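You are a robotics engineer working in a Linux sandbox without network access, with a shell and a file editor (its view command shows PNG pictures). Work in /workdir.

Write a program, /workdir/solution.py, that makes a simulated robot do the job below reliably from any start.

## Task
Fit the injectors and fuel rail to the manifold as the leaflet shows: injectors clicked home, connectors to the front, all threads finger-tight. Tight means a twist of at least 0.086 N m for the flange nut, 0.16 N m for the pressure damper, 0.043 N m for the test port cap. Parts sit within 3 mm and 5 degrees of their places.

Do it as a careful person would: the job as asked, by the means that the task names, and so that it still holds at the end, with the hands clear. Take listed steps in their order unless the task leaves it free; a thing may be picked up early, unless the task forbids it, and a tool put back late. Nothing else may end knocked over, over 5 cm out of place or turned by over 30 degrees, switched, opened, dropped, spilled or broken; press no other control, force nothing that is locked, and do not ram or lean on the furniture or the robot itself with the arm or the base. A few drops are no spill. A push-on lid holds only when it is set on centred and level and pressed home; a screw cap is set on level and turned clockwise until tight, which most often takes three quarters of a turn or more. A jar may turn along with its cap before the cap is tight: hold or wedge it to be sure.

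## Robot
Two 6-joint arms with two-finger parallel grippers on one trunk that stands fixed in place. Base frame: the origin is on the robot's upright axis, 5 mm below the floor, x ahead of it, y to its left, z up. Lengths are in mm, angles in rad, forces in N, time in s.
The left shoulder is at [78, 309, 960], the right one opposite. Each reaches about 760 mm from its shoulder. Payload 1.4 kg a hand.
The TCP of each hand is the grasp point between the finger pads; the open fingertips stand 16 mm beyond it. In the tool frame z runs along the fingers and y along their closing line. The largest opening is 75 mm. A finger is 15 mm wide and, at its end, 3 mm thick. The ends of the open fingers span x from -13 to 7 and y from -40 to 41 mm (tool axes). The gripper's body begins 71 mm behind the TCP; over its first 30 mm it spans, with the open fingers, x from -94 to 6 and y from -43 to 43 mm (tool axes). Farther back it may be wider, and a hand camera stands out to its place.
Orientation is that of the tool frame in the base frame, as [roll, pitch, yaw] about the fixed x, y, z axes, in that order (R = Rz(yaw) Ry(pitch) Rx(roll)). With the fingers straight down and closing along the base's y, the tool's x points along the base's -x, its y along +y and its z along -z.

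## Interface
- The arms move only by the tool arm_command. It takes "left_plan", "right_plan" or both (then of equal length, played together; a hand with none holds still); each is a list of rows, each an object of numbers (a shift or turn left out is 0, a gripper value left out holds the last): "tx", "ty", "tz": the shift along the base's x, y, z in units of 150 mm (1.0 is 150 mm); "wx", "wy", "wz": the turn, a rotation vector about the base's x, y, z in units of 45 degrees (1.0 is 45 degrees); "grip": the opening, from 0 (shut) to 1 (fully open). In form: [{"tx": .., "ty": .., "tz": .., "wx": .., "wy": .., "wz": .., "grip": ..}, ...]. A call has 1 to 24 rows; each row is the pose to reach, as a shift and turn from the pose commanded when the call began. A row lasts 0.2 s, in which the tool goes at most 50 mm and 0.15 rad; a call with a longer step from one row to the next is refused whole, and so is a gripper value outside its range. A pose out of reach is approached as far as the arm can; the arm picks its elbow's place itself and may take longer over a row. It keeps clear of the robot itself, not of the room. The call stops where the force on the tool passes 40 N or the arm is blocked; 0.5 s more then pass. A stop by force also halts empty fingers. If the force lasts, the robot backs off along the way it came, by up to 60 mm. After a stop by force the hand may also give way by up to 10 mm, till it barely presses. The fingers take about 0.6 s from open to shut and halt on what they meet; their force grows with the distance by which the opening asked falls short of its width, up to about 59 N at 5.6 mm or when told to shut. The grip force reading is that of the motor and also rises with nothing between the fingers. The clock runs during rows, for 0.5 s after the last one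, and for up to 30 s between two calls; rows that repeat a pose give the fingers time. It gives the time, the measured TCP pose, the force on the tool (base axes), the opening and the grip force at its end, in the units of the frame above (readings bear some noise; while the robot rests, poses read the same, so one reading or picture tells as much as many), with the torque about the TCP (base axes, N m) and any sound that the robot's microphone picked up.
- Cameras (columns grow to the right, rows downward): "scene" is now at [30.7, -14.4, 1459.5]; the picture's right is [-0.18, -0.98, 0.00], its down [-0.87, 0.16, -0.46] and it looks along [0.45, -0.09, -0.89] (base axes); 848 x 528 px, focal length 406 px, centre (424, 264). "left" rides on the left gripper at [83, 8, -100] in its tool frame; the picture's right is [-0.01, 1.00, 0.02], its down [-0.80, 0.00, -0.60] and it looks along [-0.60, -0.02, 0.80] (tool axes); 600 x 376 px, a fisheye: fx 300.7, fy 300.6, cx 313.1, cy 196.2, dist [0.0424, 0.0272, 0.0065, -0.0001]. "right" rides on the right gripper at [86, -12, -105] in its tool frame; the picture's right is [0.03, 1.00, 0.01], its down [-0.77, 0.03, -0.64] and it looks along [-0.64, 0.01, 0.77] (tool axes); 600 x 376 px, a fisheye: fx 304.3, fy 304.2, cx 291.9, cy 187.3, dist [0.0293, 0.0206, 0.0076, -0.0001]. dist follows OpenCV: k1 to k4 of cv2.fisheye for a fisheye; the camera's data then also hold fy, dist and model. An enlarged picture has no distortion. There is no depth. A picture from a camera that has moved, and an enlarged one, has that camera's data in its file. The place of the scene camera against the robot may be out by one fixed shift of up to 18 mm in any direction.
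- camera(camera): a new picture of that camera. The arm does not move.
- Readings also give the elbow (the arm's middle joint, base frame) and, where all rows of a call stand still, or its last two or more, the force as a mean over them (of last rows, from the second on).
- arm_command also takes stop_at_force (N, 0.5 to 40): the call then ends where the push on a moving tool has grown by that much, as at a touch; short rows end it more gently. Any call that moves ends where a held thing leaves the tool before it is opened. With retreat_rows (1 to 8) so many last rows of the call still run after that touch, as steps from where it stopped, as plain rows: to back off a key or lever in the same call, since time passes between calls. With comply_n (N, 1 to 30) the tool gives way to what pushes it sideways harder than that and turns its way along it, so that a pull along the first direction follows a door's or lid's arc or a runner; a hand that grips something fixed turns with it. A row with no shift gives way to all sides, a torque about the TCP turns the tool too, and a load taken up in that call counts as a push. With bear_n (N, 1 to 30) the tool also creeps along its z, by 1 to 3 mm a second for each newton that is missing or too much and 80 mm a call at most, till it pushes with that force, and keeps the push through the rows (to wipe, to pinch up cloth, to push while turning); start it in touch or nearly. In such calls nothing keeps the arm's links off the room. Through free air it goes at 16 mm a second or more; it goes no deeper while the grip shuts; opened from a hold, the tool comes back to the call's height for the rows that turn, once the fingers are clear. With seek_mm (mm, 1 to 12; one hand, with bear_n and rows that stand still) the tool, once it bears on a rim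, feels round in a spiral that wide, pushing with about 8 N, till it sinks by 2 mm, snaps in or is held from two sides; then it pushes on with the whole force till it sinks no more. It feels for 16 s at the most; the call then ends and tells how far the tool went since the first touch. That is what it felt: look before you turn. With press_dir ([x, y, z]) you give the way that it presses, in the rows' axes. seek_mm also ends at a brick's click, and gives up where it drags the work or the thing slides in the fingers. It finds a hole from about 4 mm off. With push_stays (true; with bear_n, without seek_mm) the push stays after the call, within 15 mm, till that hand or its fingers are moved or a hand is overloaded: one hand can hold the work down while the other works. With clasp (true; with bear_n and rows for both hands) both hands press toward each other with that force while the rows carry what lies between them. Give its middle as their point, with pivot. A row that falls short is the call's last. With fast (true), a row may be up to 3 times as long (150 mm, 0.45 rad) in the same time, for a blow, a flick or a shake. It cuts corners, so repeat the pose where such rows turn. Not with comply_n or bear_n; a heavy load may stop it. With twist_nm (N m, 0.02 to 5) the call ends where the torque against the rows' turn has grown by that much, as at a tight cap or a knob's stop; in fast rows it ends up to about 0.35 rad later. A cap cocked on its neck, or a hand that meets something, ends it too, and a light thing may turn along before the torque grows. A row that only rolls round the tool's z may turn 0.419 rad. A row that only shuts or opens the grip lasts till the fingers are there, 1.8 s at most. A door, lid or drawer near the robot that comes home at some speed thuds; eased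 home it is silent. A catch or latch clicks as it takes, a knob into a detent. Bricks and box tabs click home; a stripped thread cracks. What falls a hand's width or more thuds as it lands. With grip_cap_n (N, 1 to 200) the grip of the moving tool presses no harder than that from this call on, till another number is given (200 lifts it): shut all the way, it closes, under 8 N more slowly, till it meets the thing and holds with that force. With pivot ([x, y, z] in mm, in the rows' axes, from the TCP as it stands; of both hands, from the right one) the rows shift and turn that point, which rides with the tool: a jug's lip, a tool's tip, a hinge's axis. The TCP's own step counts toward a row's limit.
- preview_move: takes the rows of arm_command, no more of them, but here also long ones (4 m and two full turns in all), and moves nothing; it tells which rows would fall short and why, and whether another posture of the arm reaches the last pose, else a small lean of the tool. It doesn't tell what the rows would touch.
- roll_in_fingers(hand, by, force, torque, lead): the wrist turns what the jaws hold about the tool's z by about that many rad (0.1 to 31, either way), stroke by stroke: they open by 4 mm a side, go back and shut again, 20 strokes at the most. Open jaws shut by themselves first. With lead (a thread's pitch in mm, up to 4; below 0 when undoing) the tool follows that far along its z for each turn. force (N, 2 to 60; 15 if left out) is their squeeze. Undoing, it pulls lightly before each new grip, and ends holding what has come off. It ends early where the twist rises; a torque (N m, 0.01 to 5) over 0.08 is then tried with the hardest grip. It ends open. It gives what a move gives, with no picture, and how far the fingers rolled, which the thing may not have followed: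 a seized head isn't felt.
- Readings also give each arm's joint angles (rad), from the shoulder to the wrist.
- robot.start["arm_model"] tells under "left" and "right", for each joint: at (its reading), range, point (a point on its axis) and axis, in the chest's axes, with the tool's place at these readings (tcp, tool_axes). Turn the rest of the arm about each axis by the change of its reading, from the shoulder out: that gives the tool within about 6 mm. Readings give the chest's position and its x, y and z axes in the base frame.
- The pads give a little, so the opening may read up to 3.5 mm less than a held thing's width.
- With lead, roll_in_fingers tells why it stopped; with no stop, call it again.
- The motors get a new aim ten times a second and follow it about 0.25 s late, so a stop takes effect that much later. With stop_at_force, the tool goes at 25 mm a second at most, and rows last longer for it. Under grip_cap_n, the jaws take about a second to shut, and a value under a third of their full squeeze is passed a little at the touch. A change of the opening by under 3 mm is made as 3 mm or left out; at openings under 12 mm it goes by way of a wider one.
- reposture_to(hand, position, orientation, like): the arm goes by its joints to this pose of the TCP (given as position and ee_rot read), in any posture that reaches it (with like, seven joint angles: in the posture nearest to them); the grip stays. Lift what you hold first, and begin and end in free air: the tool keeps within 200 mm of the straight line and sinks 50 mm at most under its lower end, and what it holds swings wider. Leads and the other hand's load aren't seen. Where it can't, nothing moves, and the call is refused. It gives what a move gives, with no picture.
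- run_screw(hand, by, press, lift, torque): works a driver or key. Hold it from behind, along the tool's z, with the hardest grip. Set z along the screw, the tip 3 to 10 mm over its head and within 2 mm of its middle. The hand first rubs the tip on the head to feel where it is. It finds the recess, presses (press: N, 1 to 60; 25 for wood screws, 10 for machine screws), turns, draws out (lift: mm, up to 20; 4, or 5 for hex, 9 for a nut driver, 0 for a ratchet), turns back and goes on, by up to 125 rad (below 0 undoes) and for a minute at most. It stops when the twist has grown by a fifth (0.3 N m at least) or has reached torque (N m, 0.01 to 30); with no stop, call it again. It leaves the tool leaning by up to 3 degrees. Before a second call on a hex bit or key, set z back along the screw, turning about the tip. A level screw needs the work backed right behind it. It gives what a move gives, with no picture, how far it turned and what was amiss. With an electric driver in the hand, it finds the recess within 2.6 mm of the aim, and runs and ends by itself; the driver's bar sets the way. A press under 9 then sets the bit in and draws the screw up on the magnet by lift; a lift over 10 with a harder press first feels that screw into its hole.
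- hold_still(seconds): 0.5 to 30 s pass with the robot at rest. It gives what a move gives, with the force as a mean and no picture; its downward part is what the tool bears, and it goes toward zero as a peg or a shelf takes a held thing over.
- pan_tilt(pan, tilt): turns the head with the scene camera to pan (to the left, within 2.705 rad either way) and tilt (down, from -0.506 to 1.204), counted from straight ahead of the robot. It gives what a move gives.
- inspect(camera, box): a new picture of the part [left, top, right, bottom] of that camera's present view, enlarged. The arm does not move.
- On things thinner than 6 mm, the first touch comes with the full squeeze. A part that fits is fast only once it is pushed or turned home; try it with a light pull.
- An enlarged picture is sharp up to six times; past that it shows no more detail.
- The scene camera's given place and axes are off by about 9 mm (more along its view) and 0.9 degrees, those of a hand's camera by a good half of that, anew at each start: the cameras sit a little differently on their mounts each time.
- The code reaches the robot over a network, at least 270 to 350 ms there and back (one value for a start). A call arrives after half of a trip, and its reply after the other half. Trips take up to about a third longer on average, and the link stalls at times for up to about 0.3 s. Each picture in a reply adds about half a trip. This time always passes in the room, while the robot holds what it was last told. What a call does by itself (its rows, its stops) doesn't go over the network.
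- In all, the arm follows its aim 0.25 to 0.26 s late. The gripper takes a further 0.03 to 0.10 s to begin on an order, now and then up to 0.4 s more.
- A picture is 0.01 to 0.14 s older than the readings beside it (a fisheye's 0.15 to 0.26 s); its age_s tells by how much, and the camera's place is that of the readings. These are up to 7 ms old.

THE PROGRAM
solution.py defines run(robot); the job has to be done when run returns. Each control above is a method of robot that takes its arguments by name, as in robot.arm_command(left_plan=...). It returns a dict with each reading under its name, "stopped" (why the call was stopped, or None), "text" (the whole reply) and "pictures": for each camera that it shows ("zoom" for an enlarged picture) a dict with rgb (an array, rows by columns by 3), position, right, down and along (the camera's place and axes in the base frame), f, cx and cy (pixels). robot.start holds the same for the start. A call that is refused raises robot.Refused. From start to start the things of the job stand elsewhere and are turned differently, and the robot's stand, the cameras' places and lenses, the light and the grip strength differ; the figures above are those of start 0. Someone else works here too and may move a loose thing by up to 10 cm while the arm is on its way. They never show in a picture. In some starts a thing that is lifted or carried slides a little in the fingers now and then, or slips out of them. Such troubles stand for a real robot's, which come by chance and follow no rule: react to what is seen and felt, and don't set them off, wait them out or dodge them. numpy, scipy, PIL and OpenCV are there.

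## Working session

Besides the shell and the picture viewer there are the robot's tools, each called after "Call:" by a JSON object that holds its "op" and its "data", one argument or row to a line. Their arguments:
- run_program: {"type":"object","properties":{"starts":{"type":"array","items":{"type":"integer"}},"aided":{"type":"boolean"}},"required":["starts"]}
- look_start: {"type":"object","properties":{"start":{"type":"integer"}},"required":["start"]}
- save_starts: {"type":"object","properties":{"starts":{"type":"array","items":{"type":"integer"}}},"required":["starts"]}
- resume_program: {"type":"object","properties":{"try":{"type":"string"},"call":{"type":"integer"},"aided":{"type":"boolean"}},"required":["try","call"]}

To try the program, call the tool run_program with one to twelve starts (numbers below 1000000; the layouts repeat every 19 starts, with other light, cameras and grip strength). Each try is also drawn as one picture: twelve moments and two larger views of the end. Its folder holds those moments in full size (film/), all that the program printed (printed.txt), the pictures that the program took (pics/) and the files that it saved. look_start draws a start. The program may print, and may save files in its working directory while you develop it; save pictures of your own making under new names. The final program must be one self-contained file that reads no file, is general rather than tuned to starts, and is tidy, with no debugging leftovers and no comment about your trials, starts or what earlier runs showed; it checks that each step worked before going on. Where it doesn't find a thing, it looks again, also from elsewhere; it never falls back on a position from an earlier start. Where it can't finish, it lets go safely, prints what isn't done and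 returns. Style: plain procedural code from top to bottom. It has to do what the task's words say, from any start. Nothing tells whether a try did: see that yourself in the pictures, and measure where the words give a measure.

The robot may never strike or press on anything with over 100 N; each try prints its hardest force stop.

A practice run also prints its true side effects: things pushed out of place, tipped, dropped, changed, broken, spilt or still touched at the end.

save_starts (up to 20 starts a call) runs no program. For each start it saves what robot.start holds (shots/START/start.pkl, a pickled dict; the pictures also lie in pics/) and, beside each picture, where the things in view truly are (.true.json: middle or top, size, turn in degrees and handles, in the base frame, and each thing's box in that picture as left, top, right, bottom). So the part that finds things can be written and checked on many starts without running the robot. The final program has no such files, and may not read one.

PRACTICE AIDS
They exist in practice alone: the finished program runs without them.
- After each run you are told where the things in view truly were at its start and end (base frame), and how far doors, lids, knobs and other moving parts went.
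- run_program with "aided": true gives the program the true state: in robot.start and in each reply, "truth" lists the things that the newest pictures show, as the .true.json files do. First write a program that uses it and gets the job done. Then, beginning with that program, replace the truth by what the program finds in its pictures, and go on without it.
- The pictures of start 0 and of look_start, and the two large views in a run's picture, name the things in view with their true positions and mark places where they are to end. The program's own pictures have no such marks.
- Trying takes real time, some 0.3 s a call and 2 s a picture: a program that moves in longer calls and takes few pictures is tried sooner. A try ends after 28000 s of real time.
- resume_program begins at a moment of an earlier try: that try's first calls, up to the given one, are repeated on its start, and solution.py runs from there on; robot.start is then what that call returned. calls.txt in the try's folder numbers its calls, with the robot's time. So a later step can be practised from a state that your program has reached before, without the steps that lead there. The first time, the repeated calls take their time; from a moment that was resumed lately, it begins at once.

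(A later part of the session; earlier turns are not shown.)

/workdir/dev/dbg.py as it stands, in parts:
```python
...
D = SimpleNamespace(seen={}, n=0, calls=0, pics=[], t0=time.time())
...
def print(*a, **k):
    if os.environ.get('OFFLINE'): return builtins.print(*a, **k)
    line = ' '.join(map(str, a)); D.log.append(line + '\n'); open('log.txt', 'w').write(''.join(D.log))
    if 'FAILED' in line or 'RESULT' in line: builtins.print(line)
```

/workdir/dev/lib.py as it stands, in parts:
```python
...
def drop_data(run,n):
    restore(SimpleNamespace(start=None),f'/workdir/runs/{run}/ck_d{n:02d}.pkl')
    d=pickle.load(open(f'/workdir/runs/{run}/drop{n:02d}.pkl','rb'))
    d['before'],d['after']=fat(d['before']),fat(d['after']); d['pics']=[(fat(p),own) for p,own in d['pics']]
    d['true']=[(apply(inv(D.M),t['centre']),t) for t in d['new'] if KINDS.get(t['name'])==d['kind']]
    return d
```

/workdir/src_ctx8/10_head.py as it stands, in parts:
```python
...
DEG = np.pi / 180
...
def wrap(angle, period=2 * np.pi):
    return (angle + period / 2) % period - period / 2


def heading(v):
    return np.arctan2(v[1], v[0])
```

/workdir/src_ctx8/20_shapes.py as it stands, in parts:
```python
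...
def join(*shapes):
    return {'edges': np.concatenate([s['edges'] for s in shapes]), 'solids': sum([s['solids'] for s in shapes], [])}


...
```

Call:
{"op": "run_program", "data": {
  "starts": [107,108,109,110,111,112,113,115,116,117,118,119]
}}

```text
start 107: the program ran to its end; ended at 1899 s after 1013 calls; force stops 0; side effects: none; picture: runs/051_start107/film.png
truly, at the start (base frame, mm): injector seal middle [483.0, 380.0, 741.0], turned 178.0 degrees; injector seal middle [415.0, 367.0, 741.0], turned -6.0 degrees; injector seal middle [650.0, 465.0, 741.0], turned 132.0 degrees; injector seal middle [402.0, -267.0, 741.0], turned -73.0 degrees; fuel rail middle [429.0, 67.0, 763.0], turned -88.0 degrees; rail spacer middle [449.0, -183.0, 747.0], turned -21.0 degrees; rail spacer middle [557.0, -279.0, 747.0], turned 9.0 degrees; orange injector middle [453.0, 315.0, 777.0], turned -158.0 degrees; orange injector middle [500.0, 317.0, 777.0], turned -170.0 degrees; orange injector middle [544.0, 318.0, 777.0], turned -152.0 degrees; orange injector middle [592.0, 321.0, 777.0], turned -166.0 degrees; flange nut middle [503.0, 482.0, 740.0], turned -72.0 degrees; flange nut middle [510.0, -300.0, 740.0], turned 160.0 degrees; pressure damper middle [650.0, -54.0, 754.0], turned -97.0 degrees
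truly, at the end (base frame, mm): injector seal middle [510.0, 196.0, 789.0], turned -106.0 degrees; injector seal middle [513.0, 108.0, 789.0], turned -46.0 degrees; injector seal middle [521.0, -68.0, 789.0], turned 83.0 degrees; injector seal middle [517.0, 20.0, 789.0], turned -83.0 degrees; fuel rail middle [534.0, 80.0, 858.0], turned -88.0 degrees; rail spacer middle [551.0, 153.0, 851.0], turned 10.0 degrees; rail spacer middle [557.0, -22.0, 851.0], turned 39.0 degrees; orange injector middle [512.0, -68.0, 812.0], turned -88.0 degrees; orange injector middle [502.0, 196.0, 812.0], turned -88.0 degrees; orange injector middle [505.0, 108.0, 812.0], turned -88.0 degrees; orange injector middle [509.0, 20.0, 812.0], turned -87.0 degrees; flange nut middle [550.0, 154.0, 875.0], turned -40.0 degrees; flange nut middle [557.0, -22.0, 875.0], turned -51.0 degrees; pressure damper middle [520.0, -72.0, 892.0], turned -56.0 degrees; test port cap middle [510.0, 194.0, 881.0], turned 160.0 degrees
Trouble: the seal does not sit right
Trouble: the hand was stopped short of the cap
All parts are fitted.

start 108: the program ran to its end; ended at 1710 s after 871 calls; force stops 0; side effects: none; picture: runs/051_start108/film.png
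truly, at the start (base frame, mm): injector seal middle [544.0, 277.0, 754.0], turned -76.0 degrees; injector seal middle [335.0, 572.0, 754.0], turned 20.0 degrees; injector seal middle [513.0, -194.0, 754.0], turned -178.0 degrees; injector seal middle [498.0, 393.0, 754.0], turned -166.0 degrees; fuel rail middle [342.0, 86.0, 777.0], turned -87.0 degrees; rail spacer middle [497.0, -306.0, 761.0], turned -17.0 degrees; rail spacer middle [673.0, -174.0, 761.0], turned 76.0 degrees; orange injector middle [368.0, 344.0, 790.0], turned 28.0 degrees; orange injector middle [412.0, 337.0, 790.0], turned -169.0 degrees; orange injector middle [455.0, 338.0, 790.0], turned -151.0 degrees; orange injector middle [503.0, 341.0, 790.0], turned -165.0 degrees; flange nut middle [482.0, 447.0, 753.0], turned -52.0 degrees; flange nut middle [603.0, -59.0, 753.0], turned 68.0 degrees; pressure damper middle [410.0, -172.0, 767.0], turned -159.0 degrees; test port cap middle [345.0, -112.0, 756.0], turned -155.0 degrees
truly, at the end (base frame, mm): injector seal middle [431.0, 40.0, 802.0], turned -65.0 degrees; injector seal middle [423.0, 216.0, 802.0], turned -39.0 degrees; injector seal middle [435.0, -47.0, 802.0], turned 20.0 degrees; injector seal middle [427.0, 128.0, 802.0], turned -4.0 degrees; fuel rail middle [448.0, 100.0, 872.0], turned -87.0 degrees; rail spacer middle [471.0, -2.0, 865.0], turned 13.0 degrees; rail spacer middle [463.0, 175.0, 865.0], turned 116.0 degrees; orange injector middle [419.0, 128.0, 825.0], turned -88.0 degrees; orange injector middle [414.0, 216.0, 825.0], turned -87.0 degrees; orange injector middle [423.0, 40.0, 825.0], turned -87.0 degrees; orange injector middle [427.0, -48.0, 825.0], turned -88.0 degrees; flange nut middle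 [463.0, 174.0, 888.0], turned -11.0 degrees; flange nut middle [471.0, -2.0, 888.0], turned 129.0 degrees; pressure damper middle [435.0, -52.0, 905.0], turned -87.0 degrees; test port cap middle [423.0, 214.0, 894.0], turned 22.0 degrees
All parts are fitted.

start 109: the program ran to its end; ended at 1784 s after 929 calls; force stops 0; side effects: none; picture: runs/051_start109/film.png
truly, at the start (base frame, mm): injector seal middle [320.0, -305.0, 739.0], turned 44.0 degrees; injector seal middle [455.0, -442.0, 739.0], turned -2.0 degrees; injector seal middle [373.0, 361.0, 739.0], turned 126.0 degrees; injector seal middle [491.0, 215.0, 739.0], turned -168.0 degrees; fuel rail middle [386.0, -108.0, 762.0], turned -89.0 degrees; rail spacer middle [417.0, -504.0, 746.0], turned 65.0 degrees; orange injector middle [386.0, 113.0, 745.0], turned -67.0 degrees; orange injector middle [462.0, 141.0, 775.0], turned -171.0 degrees; orange injector middle [505.0, 141.0, 775.0], turned -153.0 degrees; orange injector middle [553.0, 143.0, 775.0], turned -167.0 degrees; flange nut middle [438.0, -342.0, 739.0], turned -38.0 degrees; flange nut middle [463.0, 370.0, 739.0], turned 4.0 degrees; pressure damper middle [549.0, -325.0, 752.0], turned 167.0 degrees; test port cap middle [376.0, 195.0, 742.0], turned 71.0 degrees
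truly, at the end (base frame, mm): injector seal middle [473.0, -156.0, 788.0], turned 173.0 degrees; injector seal middle [472.0, -68.0, 788.0], turned 17.0 degrees; injector seal middle [469.0, 20.0, 788.0], turned 137.0 degrees; injector seal middle [476.0, -244.0, 788.0], turned 172.0 degrees; fuel rail middle [491.0, -96.0, 857.0], turned -89.0 degrees; rail spacer middle [512.0, -200.0, 850.0], turned 104.0 degrees; orange injector middle [467.0, -244.0, 811.0], turned -89.0 degrees; orange injector middle [463.0, -68.0, 811.0], turned -89.0 degrees; orange injector middle [461.0, 20.0, 811.0], turned -89.0 degrees; orange injector middle [465.0, -156.0, 811.0], turned -89.0 degrees; flange nut middle [508.0, -23.0, 874.0], turned 129.0 degrees; flange nut middle [512.0, -199.0, 874.0], turned 47.0 degrees; pressure damper middle [475.0, -248.0, 890.0], turned -149.0 degrees; test port cap middle [469.0, 18.0, 880.0], turned 51.0 degrees
All parts are fitted.

start 110: the program ran to its end; ended at 1726 s after 825 calls; force stops 0; side effects: none; picture: runs/051_start110/film.png
truly, at the start (base frame, mm): injector seal middle [357.0, 390.0, 744.0], turned -3.0 degrees; injector seal middle [446.0, -245.0, 744.0], turned -148.0 degrees; injector seal middle [591.0, 235.0, 744.0], turned -1.0 degrees; fuel rail middle [295.0, 6.0, 767.0], turned -92.0 degrees; rail spacer middle [293.0, -226.0, 751.0], turned 136.0 degrees; orange injector middle [336.0, 252.0, 780.0], turned -162.0 degrees; orange injector middle [384.0, 251.0, 780.0], turned -174.0 degrees; orange injector middle [427.0, 249.0, 780.0], turned -156.0 degrees; orange injector middle [473.0, 310.0, 757.0], turned 1.0 degrees; flange nut middle [340.0, -334.0, 744.0],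 turned -50.0 degrees; pressure damper middle [309.0, -436.0, 757.0], turned 144.0 degrees; test port cap middle [412.0, -231.0, 747.0], turned 9.0 degrees
truly, at the end (base frame, mm): injector seal middle [386.0, 129.0, 793.0], turned -54.0 degrees; injector seal middle [382.0, 41.0, 793.0], turned -168.0 degrees; injector seal middle [380.0, -47.0, 793.0], turned -140.0 degrees; injector seal middle [378.0, -135.0, 792.0], turned -149.0 degrees; fuel rail middle [401.0, 12.0, 862.0], turned -92.0 degrees; rail spacer middle [416.0, -92.0, 855.0], turned -167.0 degrees; orange injector middle [372.0, -46.0, 816.0], turned -91.0 degrees; orange injector middle [377.0, 129.0, 816.0], turned -91.0 degrees; orange injector middle [374.0, 42.0, 816.0], turned -92.0 degrees; orange injector middle [369.0, -135.0, 816.0], turned -90.0 degrees; flange nut middle [417.0, -92.0, 879.0], turned 94.0 degrees; flange nut middle [422.0, 84.0, 879.0], turned -146.0 degrees; pressure damper middle [377.0, -139.0, 895.0], turned -62.0 degrees; test port cap middle [385.0, 127.0, 885.0], turned -161.0 degrees
All parts are fitted.

start 111: the program ran to its end; ended at 2242 s after 1199 calls; force stops 0; side effects: none; picture: runs/051_start111/film.png
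truly, at the start (base frame, mm): injector seal middle [415.0, 316.0, 753.0], turned -52.0 degrees; injector seal middle [656.0, 145.0, 753.0], turned 106.0 degrees; injector seal middle [628.0, 310.0, 753.0], turned 20.0 degrees; injector seal middle [389.0, -374.0, 753.0], turned 1.0 degrees; fuel rail middle [399.0, 13.0, 776.0], turned -90.0 degrees; rail spacer middle [613.0, -396.0, 760.0], turned -62.0 degrees; rail spacer middle [329.0, 9.0, 760.0], turned 176.0 degrees; orange injector middle [431.0, 261.0, 789.0], turned -160.0 degrees; orange injector middle [479.0, 262.0, 789.0], turned -172.0 degrees; orange injector middle [522.0, 261.0, 789.0], turned -154.0 degrees; orange injector middle [570.0, 262.0, 789.0], turned -168.0 degrees; flange nut middle [326.0, -323.0, 752.0], turned 59.0 degrees; pressure damper middle [429.0, -289.0, 766.0], turned 28.0 degrees; test port cap middle [542.0, -258.0, 755.0], turned -27.0 degrees
truly, at the end (base frame, mm): injector seal middle [485.0, 140.0, 801.0], turned -92.0 degrees; injector seal middle [486.0, -35.0, 801.0], turned -21.0 degrees; injector seal middle [485.0, 52.0, 801.0], turned 80.0 degrees; fuel rail middle [504.0, 24.0, 871.0], turned -90.0 degrees; rail spacer middle [523.0, -79.0, 864.0], turned -32.0 degrees; rail spacer middle [522.0, 96.0, 864.0], turned -154.0 degrees; orange injector middle [476.0, 140.0, 824.0], turned -89.0 degrees; orange injector middle [477.0, -36.0, 824.0], turned -89.0 degrees; orange injector middle [477.0, 52.0, 824.0], turned -89.0 degrees; orange injector middle [478.0, -124.0, 824.0], turned -89.0 degrees; flange nut middle [524.0, -79.0, 887.0], turned -121.0 degrees; flange nut middle [523.0, 97.0, 887.0], turned 27.0 degrees; pressure damper middle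 [486.0, -128.0, 904.0], turned 99.0 degrees; test port cap middle [484.0, 138.0, 893.0], turned 93.0 degrees
Trouble: the nut did not stay where it was put
Trouble: the nut does not go into its place
Trouble: there is nowhere to put the nut
Trouble: the nut had to be laid down
Trouble: the nut is not between the fingers
Trouble: the nut is not to be seen on its thread
Trouble: the nut is not to be seen on its thread
Trouble: the nut is not to be seen on its thread
Trouble: the nut did not stay where it was put
Trouble: the nut is no longer where it was
Trouble: no nut is to be found
All parts are fitted.

start 112: the program ran to its end; ended at 1660 s after 817 calls; force stops 0; side effects: none; picture: runs/051_start112/film.png
truly, at the start (base frame, mm): injector seal middle [703.0, -161.0, 750.0], turned 53.0 degrees; injector seal middle [120.0, -607.0, 750.0], turned -75.0 degrees; injector seal middle [272.0, -758.0, 750.0], turned -60.0 degrees; injector seal middle [431.0, -21.0, 750.0], turned 32.0 degrees; fuel rail middle [310.0, -279.0, 772.0], turned -129.0 degrees; rail spacer middle [280.0, -694.0, 756.0], turned 45.0 degrees; rail spacer middle [397.0, -525.0, 756.0], turned 51.0 degrees; orange injector middle [492.0, -108.0, 786.0], turned 161.0 degrees; orange injector middle [529.0, -138.0, 786.0], turned 149.0 degrees; orange injector middle [563.0, -166.0, 786.0], turned 167.0 degrees; orange injector middle [600.0, -195.0, 786.0], turned 153.0 degrees; flange nut middle [582.0, -303.0, 749.0], turned 27.0 degrees; flange nut middle [129.0, -542.0, 749.0], turned 112.0 degrees; pressure damper middle [169.0, -459.0, 763.0], turned 125.0 degrees; test port cap middle [559.0, -30.0, 752.0], turned 70.0 degrees
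truly, at the end (base frame, mm): injector seal middle [291.0, -440.0, 798.0], turned 63.0 degrees; injector seal middle [457.0, -236.0, 798.0], turned -24.0 degrees; injector seal middle [346.0, -372.0, 798.0], turned -69.0 degrees; injector seal middle [401.0, -304.0, 798.0], turned 22.0 degrees; fuel rail middle [398.0, -338.0, 867.0], turned -129.0 degrees; rail spacer middle [458.0, -294.0, 860.0], turned 125.0 degrees; rail spacer middle [347.0, -430.0, 860.0], turned 50.0 degrees; orange injector middle [450.0, -230.0, 821.0], turned -129.0 degrees; orange injector middle [395.0, -298.0, 821.0], turned -128.0 degrees; orange injector middle [340.0, -367.0, 821.0], turned -129.0 degrees; orange injector middle [284.0, -435.0, 821.0], turned -127.0 degrees; flange nut middle [348.0, -430.0, 884.0], turned 6.0 degrees; flange nut middle [459.0, -293.0, 884.0], turned 5.0 degrees; pressure damper middle [288.0, -444.0, 901.0], turned -30.0 degrees; test port cap middle [455.0, -237.0, 890.0], turned 110.0 degrees
Trouble: the seal does not sit right
All parts are fitted.

start 113: the program ran to its end; ended at 2181 s after 1230 calls; force stops 0; side effects: none; picture: runs/051_start113/film.png
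truly, at the start (base frame, mm): injector seal middle [390.0, -327.0, 736.0], turned 155.0 degrees; injector seal middle [389.0, 183.0, 736.0], turned -23.0 degrees; injector seal middle [716.0, -499.0, 736.0], turned 113.0 degrees; injector seal middle [498.0, 179.0, 736.0], turned 81.0 degrees; fuel rail middle [441.0, -137.0, 759.0], turned -89.0 degrees; rail spacer middle [379.0, -185.0, 743.0], turned -95.0 degrees; rail spacer middle [430.0, -444.0, 743.0], turned -68.0 degrees; orange injector middle [426.0, 104.0, 742.0], turned -179.0 degrees; orange injector middle [518.0, 112.0, 772.0], turned -171.0 degrees; orange injector middle [562.0, 112.0, 772.0], turned -153.0 degrees; orange injector middle [610.0, 114.0, 772.0], turned -167.0 degrees; flange nut middle [484.0, 243.0, 736.0], turned 23.0 degrees; flange nut middle [697.0, 261.0, 736.0], turned -33.0 degrees; pressure damper middle [681.0, -170.0, 749.0], turned -99.0 degrees; test port cap middle [478.0, -400.0, 738.0], turned -95.0 degrees
truly, at the end (base frame, mm): injector seal middle [526.0, -9.0, 784.0], turned 144.0 degrees; injector seal middle [527.0, -96.0, 784.0], turned -62.0 degrees; injector seal middle [530.0, -273.0, 784.0], turned 123.0 degrees; injector seal middle [529.0, -185.0, 784.0], turned 51.0 degrees; fuel rail middle [546.0, -125.0, 854.0], turned -89.0 degrees; rail spacer middle [565.0, -52.0, 847.0], turned -18.0 degrees; orange injector middle [522.0, -273.0, 807.0], turned -90.0 degrees; orange injector middle [519.0, -97.0, 807.0], turned -89.0 degrees; orange injector middle [517.0, -9.0, 807.0], turned -89.0 degrees; orange injector middle [520.0, -185.0, 807.0], turned -88.0 degrees; flange nut middle [564.0, -52.0, 870.0], turned 124.0 degrees; flange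 nut middle [567.0, -228.0, 870.0], turned -74.0 degrees; pressure damper middle [529.0, -277.0, 887.0], turned -40.0 degrees; test port cap middle [525.0, -11.0, 876.0], turned -79.0 degrees
Trouble: the seal is no longer where it was
Trouble: the nut does not go into its place
Trouble: there is nowhere to put the nut
Trouble: the nut had to be laid down
Trouble: the fingers did not get a proper hold of the nut
Trouble: the hand was stopped short of the nut
All parts are fitted.

start 115: the program ran to its end; ended at 1706 s after 904 calls; force stops 0; side effects: none; picture: runs/051_start115/film.png
truly, at the start (base frame, mm): injector seal middle [436.0, -148.0, 745.0], turned -172.0 degrees; injector seal middle [651.0, -125.0, 745.0], turned -173.0 degrees; injector seal middle [264.0, -486.0, 745.0], turned -64.0 degrees; injector seal middle [689.0, -3.0, 745.0], turned 76.0 degrees; fuel rail middle [386.0, -313.0, 767.0], turned -134.0 degrees; rail spacer middle [182.0, -569.0, 751.0], turned 85.0 degrees; rail spacer middle [340.0, -275.0, 751.0], turned -21.0 degrees; orange injector middle [582.0, -159.0, 781.0], turned 156.0 degrees; orange injector middle [617.0, -192.0, 781.0], turned 144.0 degrees; orange injector middle [647.0, -222.0, 781.0], turned 162.0 degrees; orange injector middle [682.0, -255.0, 781.0], turned 148.0 degrees; flange nut middle [509.0, -121.0, 744.0], turned -77.0 degrees; pressure damper middle [331.0, -582.0, 757.0], turned -37.0 degrees; test port cap middle [449.0, -540.0, 747.0], turned -110.0 degrees
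truly, at the end (base frame, mm): injector seal middle [536.0, -282.0, 793.0], turned -3.0 degrees; injector seal middle [414.0, -408.0, 793.0], turned 117.0 degrees; injector seal middle [475.0, -345.0, 793.0], turned -33.0 degrees; injector seal middle [352.0, -471.0, 793.0], turned 87.0 degrees; fuel rail middle [468.0, -379.0, 862.0], turned -134.0 degrees; rail spacer middle [532.0, -340.0, 855.0], turned -126.0 degrees; rail spacer middle [410.0, -466.0, 855.0], turned 8.0 degrees; orange injector middle [530.0, -276.0, 816.0], turned -134.0 degrees; orange injector middle [407.0, -403.0, 816.0], turned -133.0 degrees; orange injector middle [469.0, -340.0, 816.0], turned -133.0 degrees; orange injector middle [346.0, -466.0, 816.0], turned -133.0 degrees; flange nut middle [533.0, -340.0, 879.0], turned -31.0 degrees; flange nut middle [410.0, -466.0, 879.0], turned -20.0 degrees; pressure damper middle [349.0, -474.0, 896.0], turned 56.0 degrees; test port cap middle [534.0, -284.0, 885.0], turned -101.0 degrees
Trouble: the seal does not sit right
All parts are fitted.

start 116: the program ran to its end; ended at 1966 s after 1039 calls; force stops 0; side effects: none; picture: runs/051_start116/film.png
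truly, at the start (base frame, mm): injector seal middle [504.0, 194.0, 738.0], turned 0.0 degrees; injector seal middle [323.0, -443.0, 738.0], turned -85.0 degrees; injector seal middle [317.0, -249.0, 738.0], turned -5.0 degrees; injector seal middle [697.0, 116.0, 738.0], turned -57.0 degrees; fuel rail middle [398.0, -132.0, 760.0], turned -97.0 degrees; rail spacer middle [362.0, -502.0, 744.0], turned 119.0 degrees; rail spacer middle [493.0, -368.0, 744.0], turned 19.0 degrees; orange injector middle [406.0, 130.0, 741.0], turned -132.0 degrees; orange injector middle [507.0, 105.0, 774.0], turned -179.0 degrees; orange injector middle [550.0, 99.0, 774.0], turned -161.0 degrees; orange injector middle [598.0, 94.0, 774.0], turned -175.0 degrees; flange nut middle [543.0, 240.0, 737.0], turned 86.0 degrees; flange nut middle [495.0, -515.0, 737.0], turned 12.0 degrees; pressure damper middle [367.0, -366.0, 751.0], turned -75.0 degrees; test port cap middle [456.0, 207.0, 740.0], turned 55.0 degrees
truly, at the end (base frame, mm): injector seal middle [478.0, -191.0, 786.0], turned -139.0 degrees; injector seal middle [498.0, -16.0, 786.0], turned -115.0 degrees; injector seal middle [488.0, -104.0, 786.0], turned 33.0 degrees; injector seal middle [467.0, -279.0, 786.0], turned 143.0 degrees; fuel rail middle [504.0, -134.0, 855.0], turned -97.0 degrees; rail spacer middle [510.0, -240.0, 848.0], turned 158.0 degrees; rail spacer middle [531.0, -65.0, 848.0], turned 50.0 degrees; orange injector middle [459.0, -278.0, 809.0], turned -97.0 degrees; orange injector middle [490.0, -15.0, 809.0], turned -98.0 degrees; orange injector middle [480.0, -103.0, 809.0], turned -97.0 degrees; orange injector middle [469.0, -190.0, 809.0], turned -96.0 degrees; flange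 nut middle [510.0, -239.0, 872.0], turned 77.0 degrees; flange nut middle [531.0, -64.0, 872.0], turned 118.0 degrees; pressure damper middle [466.0, -282.0, 889.0], turned 33.0 degrees; test port cap middle [498.0, -18.0, 878.0], turned 95.0 degrees
Trouble: the seal does not sit right
All parts are fitted.

start 117: the program ran to its end; ended at 1613 s after 836 calls; force stops 0; side effects: none; picture: runs/051_start117/film.png
truly, at the start (base frame, mm): injector seal middle [484.0, -213.0, 740.0], turned 88.0 degrees; injector seal middle [602.0, 254.0, 740.0], turned -10.0 degrees; injector seal middle [421.0, 415.0, 740.0], turned -143.0 degrees; injector seal middle [454.0, -291.0, 740.0], turned -98.0 degrees; fuel rail middle [378.0, 51.0, 762.0], turned -86.0 degrees; rail spacer middle [638.0, -45.0, 746.0], turned -128.0 degrees; rail spacer middle [452.0, -189.0, 746.0], turned 179.0 degrees; orange injector middle [394.0, 300.0, 776.0], turned -156.0 degrees; orange injector middle [441.0, 304.0, 776.0], turned -168.0 degrees; orange injector middle [485.0, 306.0, 776.0], turned -150.0 degrees; orange injector middle [532.0, 310.0, 776.0], turned -164.0 degrees; flange nut middle [598.0, 325.0, 739.0], turned -94.0 degrees; flange nut middle [564.0, 417.0, 739.0], turned 171.0 degrees; pressure damper middle [350.0, -276.0, 753.0], turned 172.0 degrees; test port cap middle [332.0, -125.0, 742.0], turned 165.0 degrees
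truly, at the end (base frame, mm): injector seal middle [474.0, -80.0, 788.0], turned 138.0 degrees; injector seal middle [461.0, 95.0, 788.0], turned -30.0 degrees; injector seal middle [455.0, 183.0, 788.0], turned 178.0 degrees; injector seal middle [467.0, 8.0, 788.0], turned 52.0 degrees; fuel rail middle [483.0, 68.0, 857.0], turned -86.0 degrees; rail spacer middle [509.0, -34.0, 850.0], turned -129.0 degrees; rail spacer middle [497.0, 142.0, 850.0], turned -151.0 degrees; orange injector middle [459.0, 8.0, 811.0], turned -88.0 degrees; orange injector middle [447.0, 183.0, 811.0], turned -86.0 degrees; orange injector middle [453.0, 95.0, 811.0], turned -86.0 degrees; orange injector middle [465.0, -81.0, 811.0], turned -84.0 degrees; flange nut middle [508.0, -33.0, 874.0], turned -60.0 degrees; flange nut middle [496.0, 142.0, 874.0], turned 167.0 degrees; pressure damper middle [473.0, -84.0, 891.0], turned 161.0 degrees; test port cap middle [455.0, 181.0, 880.0], turned -115.0 degrees
All parts are fitted.

start 118: the program ran to its end; ended at 1631 s after 855 calls; force stops 0; side effects: none; picture: runs/051_start118/film.png
truly, at the start (base frame, mm): injector seal middle [435.0, -188.0, 749.0], turned -23.0 degrees; injector seal middle [370.0, -321.0, 749.0], turned 144.0 degrees; injector seal middle [607.0, 305.0, 749.0], turned -89.0 degrees; injector seal middle [453.0, -264.0, 749.0], turned 109.0 degrees; fuel rail middle [331.0, 51.0, 771.0], turned -91.0 degrees; rail spacer middle [620.0, -113.0, 755.0], turned -72.0 degrees; orange injector middle [367.0, 297.0, 785.0], turned -161.0 degrees; orange injector middle [415.0, 297.0, 785.0], turned -173.0 degrees; orange injector middle [458.0, 296.0, 785.0], turned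 -155.0 degrees; orange injector middle [506.0, 296.0, 785.0], turned -169.0 degrees; flange nut middle [568.0, 496.0, 748.0], turned 116.0 degrees; flange nut middle [359.0, 474.0, 748.0], turned -111.0 degrees; pressure damper middle [566.0, -135.0, 761.0], turned -78.0 degrees; test port cap middle [388.0, 456.0, 751.0], turned -155.0 degrees
truly, at the end (base frame, mm): injector seal middle [416.0, -88.0, 797.0], turned 37.0 degrees; injector seal middle [417.0, 0.0, 797.0], turned 13.0 degrees; injector seal middle [419.0, 176.0, 797.0], turned -68.0 degrees; injector seal middle [418.0, 88.0, 797.0], turned 161.0 degrees; fuel rail middle [437.0, 59.0, 866.0], turned -91.0 degrees; rail spacer middle [454.0, -45.0, 859.0], turned -23.0 degrees; rail spacer middle [457.0, 132.0, 859.0], turned -42.0 degrees; orange injector middle [408.0, 0.0, 820.0], turned -91.0 degrees; orange injector middle [410.0, 176.0, 820.0], turned -90.0 degrees; orange injector middle [409.0, 88.0, 820.0], turned -91.0 degrees; orange injector middle [407.0, -88.0, 820.0], turned -89.0 degrees; flange nut middle [454.0, -44.0, 883.0], turned 112.0 degrees; flange nut middle [456.0, 132.0, 883.0], turned -78.0 degrees; pressure damper middle [415.0, -92.0, 900.0], turned 29.0 degrees; test port cap middle [419.0, 174.0, 889.0], turned -102.0 degrees
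All parts are fitted.

start 119: the program ran to its end; ended at 1804 s after 891 calls; force stops 0; side effects: none; picture: runs/051_start119/film.png
truly, at the start (base frame, mm): injector seal middle [240.0, 166.0, 747.0], turned -115.0 degrees; injector seal middle [493.0, -232.0, 747.0], turned -37.0 degrees; injector seal middle [320.0, 494.0, 747.0], turned -32.0 degrees; injector seal middle [265.0, 35.0, 747.0], turned -7.0 degrees; fuel rail middle [341.0, 11.0, 770.0], turned -86.0 degrees; rail spacer middle [295.0, -182.0, 754.0], turned -71.0 degrees; rail spacer middle [675.0, -262.0, 754.0], turned 133.0 degrees; orange injector middle [356.0, 260.0, 783.0], turned -156.0 degrees; orange injector middle [403.0, 264.0, 783.0], turned -168.0 degrees; orange injector middle [446.0, 267.0, 783.0], turned -150.0 degrees; orange injector middle [494.0, 271.0, 783.0], turned -164.0 degrees; flange nut middle [466.0, 340.0, 747.0], turned 105.0 degrees; flange nut middle [427.0, -222.0, 747.0], turned 160.0 degrees; pressure damper middle [572.0, -277.0, 760.0], turned 55.0 degrees; test port cap middle [363.0, -365.0, 749.0], turned -59.0 degrees
truly, at the end (base frame, mm): injector seal middle [439.0, -120.0, 795.0], turned 106.0 degrees; injector seal middle [432.0, -32.0, 795.0], turned 161.0 degrees; injector seal middle [418.0, 144.0, 795.0], turned -57.0 degrees; fuel rail middle [446.0, 29.0, 865.0], turned -86.0 degrees; rail spacer middle [473.0, -73.0, 858.0], turned 161.0 degrees; orange injector middle [416.0, 56.0, 818.0], turned -86.0 degrees; orange injector middle [430.0, -120.0, 818.0], turned -84.0 degrees; orange injector middle [409.0, 143.0, 818.0], turned -85.0 degrees; orange injector middle [423.0, -32.0, 818.0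], turned -85.0 degrees; flange nut middle [459.0, 103.0, 881.0], turned 162.0 degrees; flange nut middle [473.0, -72.0, 881.0], turned -151.0 degrees; pressure damper middle [438.0, -124.0, 898.0], turned 96.0 degrees; test port cap middle [418.0, 142.0, 887.0], turned -90.0 degrees
Trouble: the seal does not sit right
All parts are fitted.
```

```bash
cd /workdir && cp solution.py dev/final_v1.py; ls runs/051_start111 | head; cat runs/051_start111/printed.txt | head -30; head -c 1500 runs/051_start111/calls.txt; ls runs/051_start111/pics | wc -l; df -h /workdir | tail -1
```

```text
calls.txt
film
film.png
pics
printed.txt
solution.py
Trouble: the nut did not stay where it was put
Trouble: the nut does not go into its place
Trouble: there is nowhere to put the nut
Trouble: the nut had to be laid down
Trouble: the nut is not between the fingers
Trouble: the nut is not to be seen on its thread
Trouble: the nut is not to be seen on its thread
Trouble: the nut is not to be seen on its thread
Trouble: the nut did not stay where it was put
Trouble: the nut is no longer where it was
Trouble: no nut is to be found
All parts are fitted.
1 2.8 s arm_command
2 5.9 s arm_command
3 6.3 s camera
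4 7.1 s inspect
5 9.3 s arm_command
6 9.7 s inspect
7 11.3 s arm_command
8 11.7 s inspect
9 13.2 s arm_command
10 13.6 s inspect
11 18.3 s arm_command
12 18.7 s camera
13 22.9 s arm_command
14 23.3 s camera
15 29.5 s arm_command
16 31.0 s arm_command
17 31.4 s camera
18 34.9 s arm_command
19 35.2 s camera
20 41.5 s arm_command
21 43.0 s arm_command
22 43.3 s camera
23 45.7 s arm_command
24 46.1 s camera
25 52.2 s arm_command
26 52.6 s camera
27 54.6 s arm_command
28 54.9 s inspect
29 56.6 s arm_command
30 57.0 s inspect
31 58.6 s arm_command
32 59.0 s inspect
33 65.0 s arm_command
34 69.2 s arm_command
35 69.6 s camera
36 73.5 s arm_command
37 73.9 s camera
38 80.0 s arm_command
39 80.4 s camera
40 83.1 s arm_command
41 83.5 s camera
42 89.8 s arm_command
43 91.9 s arm_command
44 92.2 s camera
45 95.0 s arm_command
46 95.4 s camera
47 101.6 s arm_command
48 102.0 s camera
49 108.3 s arm_command
50 109.8 s arm_command
51 110.2 s inspect
52 110.9 s inspect
53 112.6 s inspect
54 114.3 s inspect
55 116.2 s inspect
56 117.5 s inspect
57 119.2 s inspect
58 120.2 s inspect
59 121.0 s inspect
60 121.8 s inspect
61 122.7 s inspect
62 123.4 s inspect
63 124.2 s inspect
64 124.9 s inspect
65 125.7 s inspect
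66 126.4 s inspect
67 127.0 s inspect
68 133.7 s arm_command
69 135.2 s arm_command
70 135.6 s camera
71 136.4 s inspect
72 141.9 s arm_command
73 142.3 s camera
74 143.1 s inspect
75 147.0 s arm_command
76 150.4 s arm_command
77730
/dev/vda        252G   13G   69G  16% /
```

View /workdir/runs/051_start111/film.png

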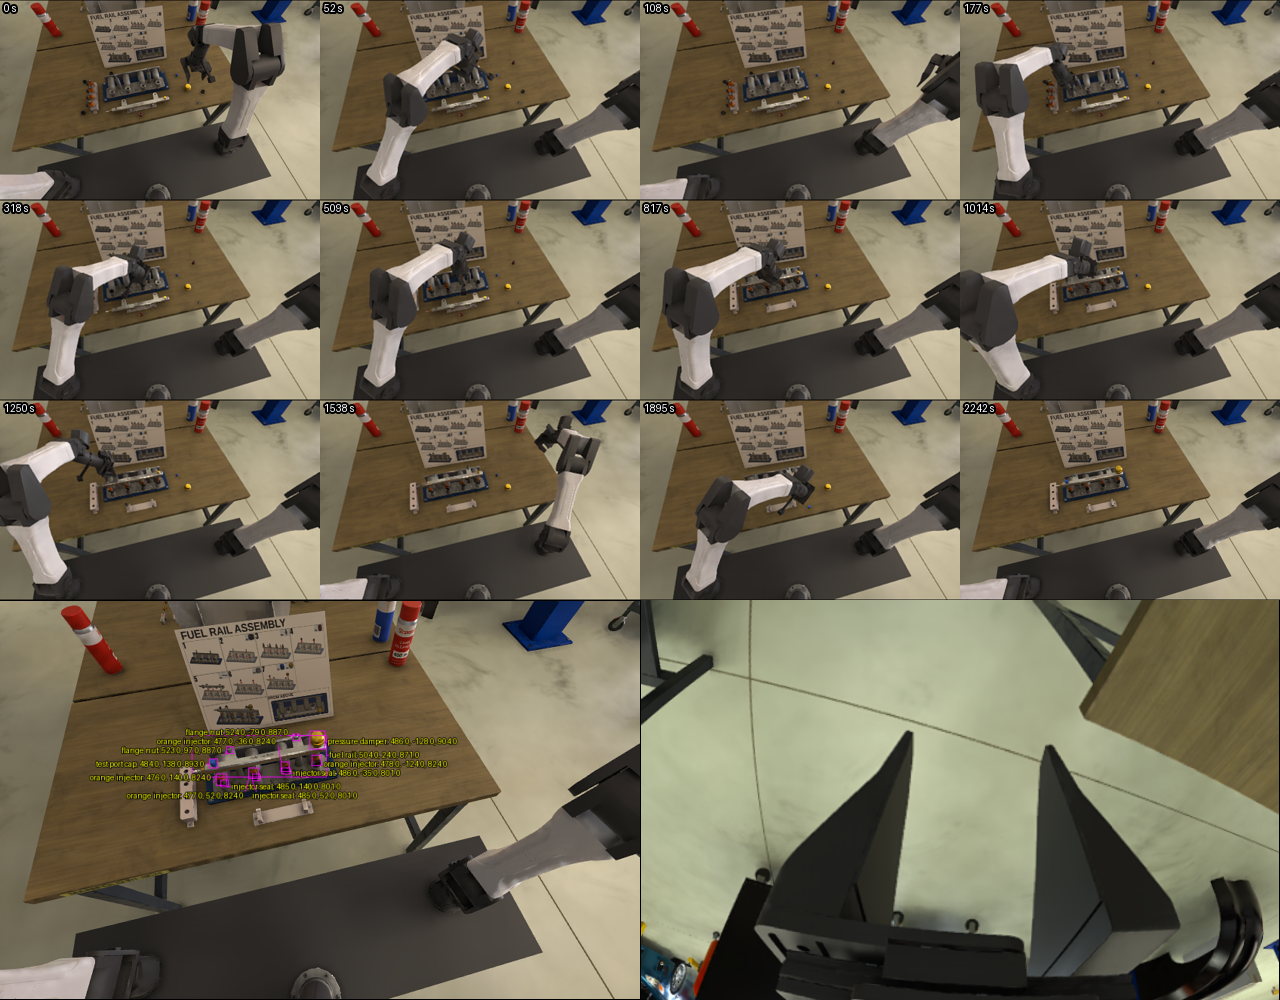

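```bash
cd /workdir && cat dev/mont.py && cat > dev/r1.py <<'E'
exec(open('/workdir/dev/lib.py').read())
RD=[(100,8),(101,8),(102,7),(103,8),(104,8),(105,9),(106,9),(96,9),(98,9),(99,8)]
ims=[]
for s,n in RD:
    d=drop_data(f'050_start{s}',n)
    print(s,n,d['kind'],len(d['pics']),[(p.round(),t.get('tilt'),round(wrap(t['yaw']+90-heading(D.M[:3,0])/DEG,360)),np.round(np.array(t['foot_top_z'])-D.M[2,3])) for p,t in d['true']], d['after']['rgb'].shape)
    im=np.clip(d['after']['rgb'][:,:,::-1]*1.4,0,255).astype(np.uint8); cv2.imwrite(f'/tmp/r{s}.jpg',im[40:-20,100:-100]); ims.append(f'/tmp/r{s}.jpg')
print(' '.join(ims))
E
python dev/r1.py && python dev/mont.py 3 600 1 /tmp/r100.jpg /tmp/r101.jpg /tmp/r102.jpg /tmp/r103.jpg /tmp/r104.jpg /tmp/r105.jpg /tmp/r106.jpg /tmp/r96.jpg /tmp/r98.jpg /tmp/r99.jpg
```

```text
import sys,cv2,numpy as np
def mont(files,out,cols,w,h=None,gain=1.0,label=True):
    ims=[cv2.imread(f) if isinstance(f,str) else f for f in files]
    h=h or int(max(i.shape[0]*w/i.shape[1] for i in ims))
    W=np.zeros((h*((len(ims)+cols-1)//cols),w*cols,3),np.uint8)
    for k,i in enumerate(ims):
        s=min(w/i.shape[1],h/i.shape[0]); i=cv2.resize(i,None,fx=s,fy=s,interpolation=cv2.INTER_AREA)[:h,:w]
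        i=np.clip(i.astype(float)*gain,0,255).astype(np.uint8)
        if label and isinstance(files[k],str): cv2.putText(i,files[k].split('/')[-1][:-4],(3,12),0,.42,(0,255,255),1)
        W[k//cols*h:k//cols*h+i.shape[0],k%cols*w:k%cols*w+i.shape[1]]=i
    cv2.imwrite(out,W)
if __name__=='__main__':
    mont(sys.argv[4:],'/workdir/pics/v.png',int(sys.argv[1]),int(sys.argv[2]),gain=float(sys.argv[3]))
100 8 rail 2 [(array([-89.,   4.,  25.]), 22, 1, array([-8., 58.]))] (528, 848, 3)
101 8 rail 2 [(array([-29.,  15.,  27.]), 9, 8, array([-8., 62.]))] (528, 848, 3)
102 7 rail 2 [(array([-33.,  12.,  26.]), 3, 4, array([-3., 55.]))] (528, 848, 3)
103 8 rail 2 [(array([-57.,   8.,  37.]), 35, 0, array([ 0., 73.]))] (528, 848, 3)
104 8 rail 2 [(array([-53.,  19.,  24.]), 0, 6, array([ 0., 47.]))] (528, 848, 3)
105 9 rail 2 [(array([-52.,   5.,  32.]), 110, 0, array([-4., 69.]))] (528, 848, 3)
106 9 rail 2 [(array([-46.,   2.,  23.]), 0, 0, array([ 0., 47.]))] (528, 848, 3)
96 9 rail 2 [(array([-64.,  15.,  30.]), 90, 3, array([ 0., 61.]))] (528, 848, 3)
98 9 rail 2 [(array([-41.,   5.,  23.]), 0, -2, array([ 0., 47.]))] (528, 848, 3)
99 8 rail 2 [(array([-34.,   9.,  23.]), 0, -5, array([ 0., 47.]))] (528, 848, 3)
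/tmp/r100.jpg /tmp/r101.jpg /tmp/r102.jpg /tmp/r103.jpg /tmp/r104.jpg /tmp/r105.jpg /tmp/r106.jpg /tmp/r96.jpg /tmp/r98.jpg /tmp/r99.jpg
```

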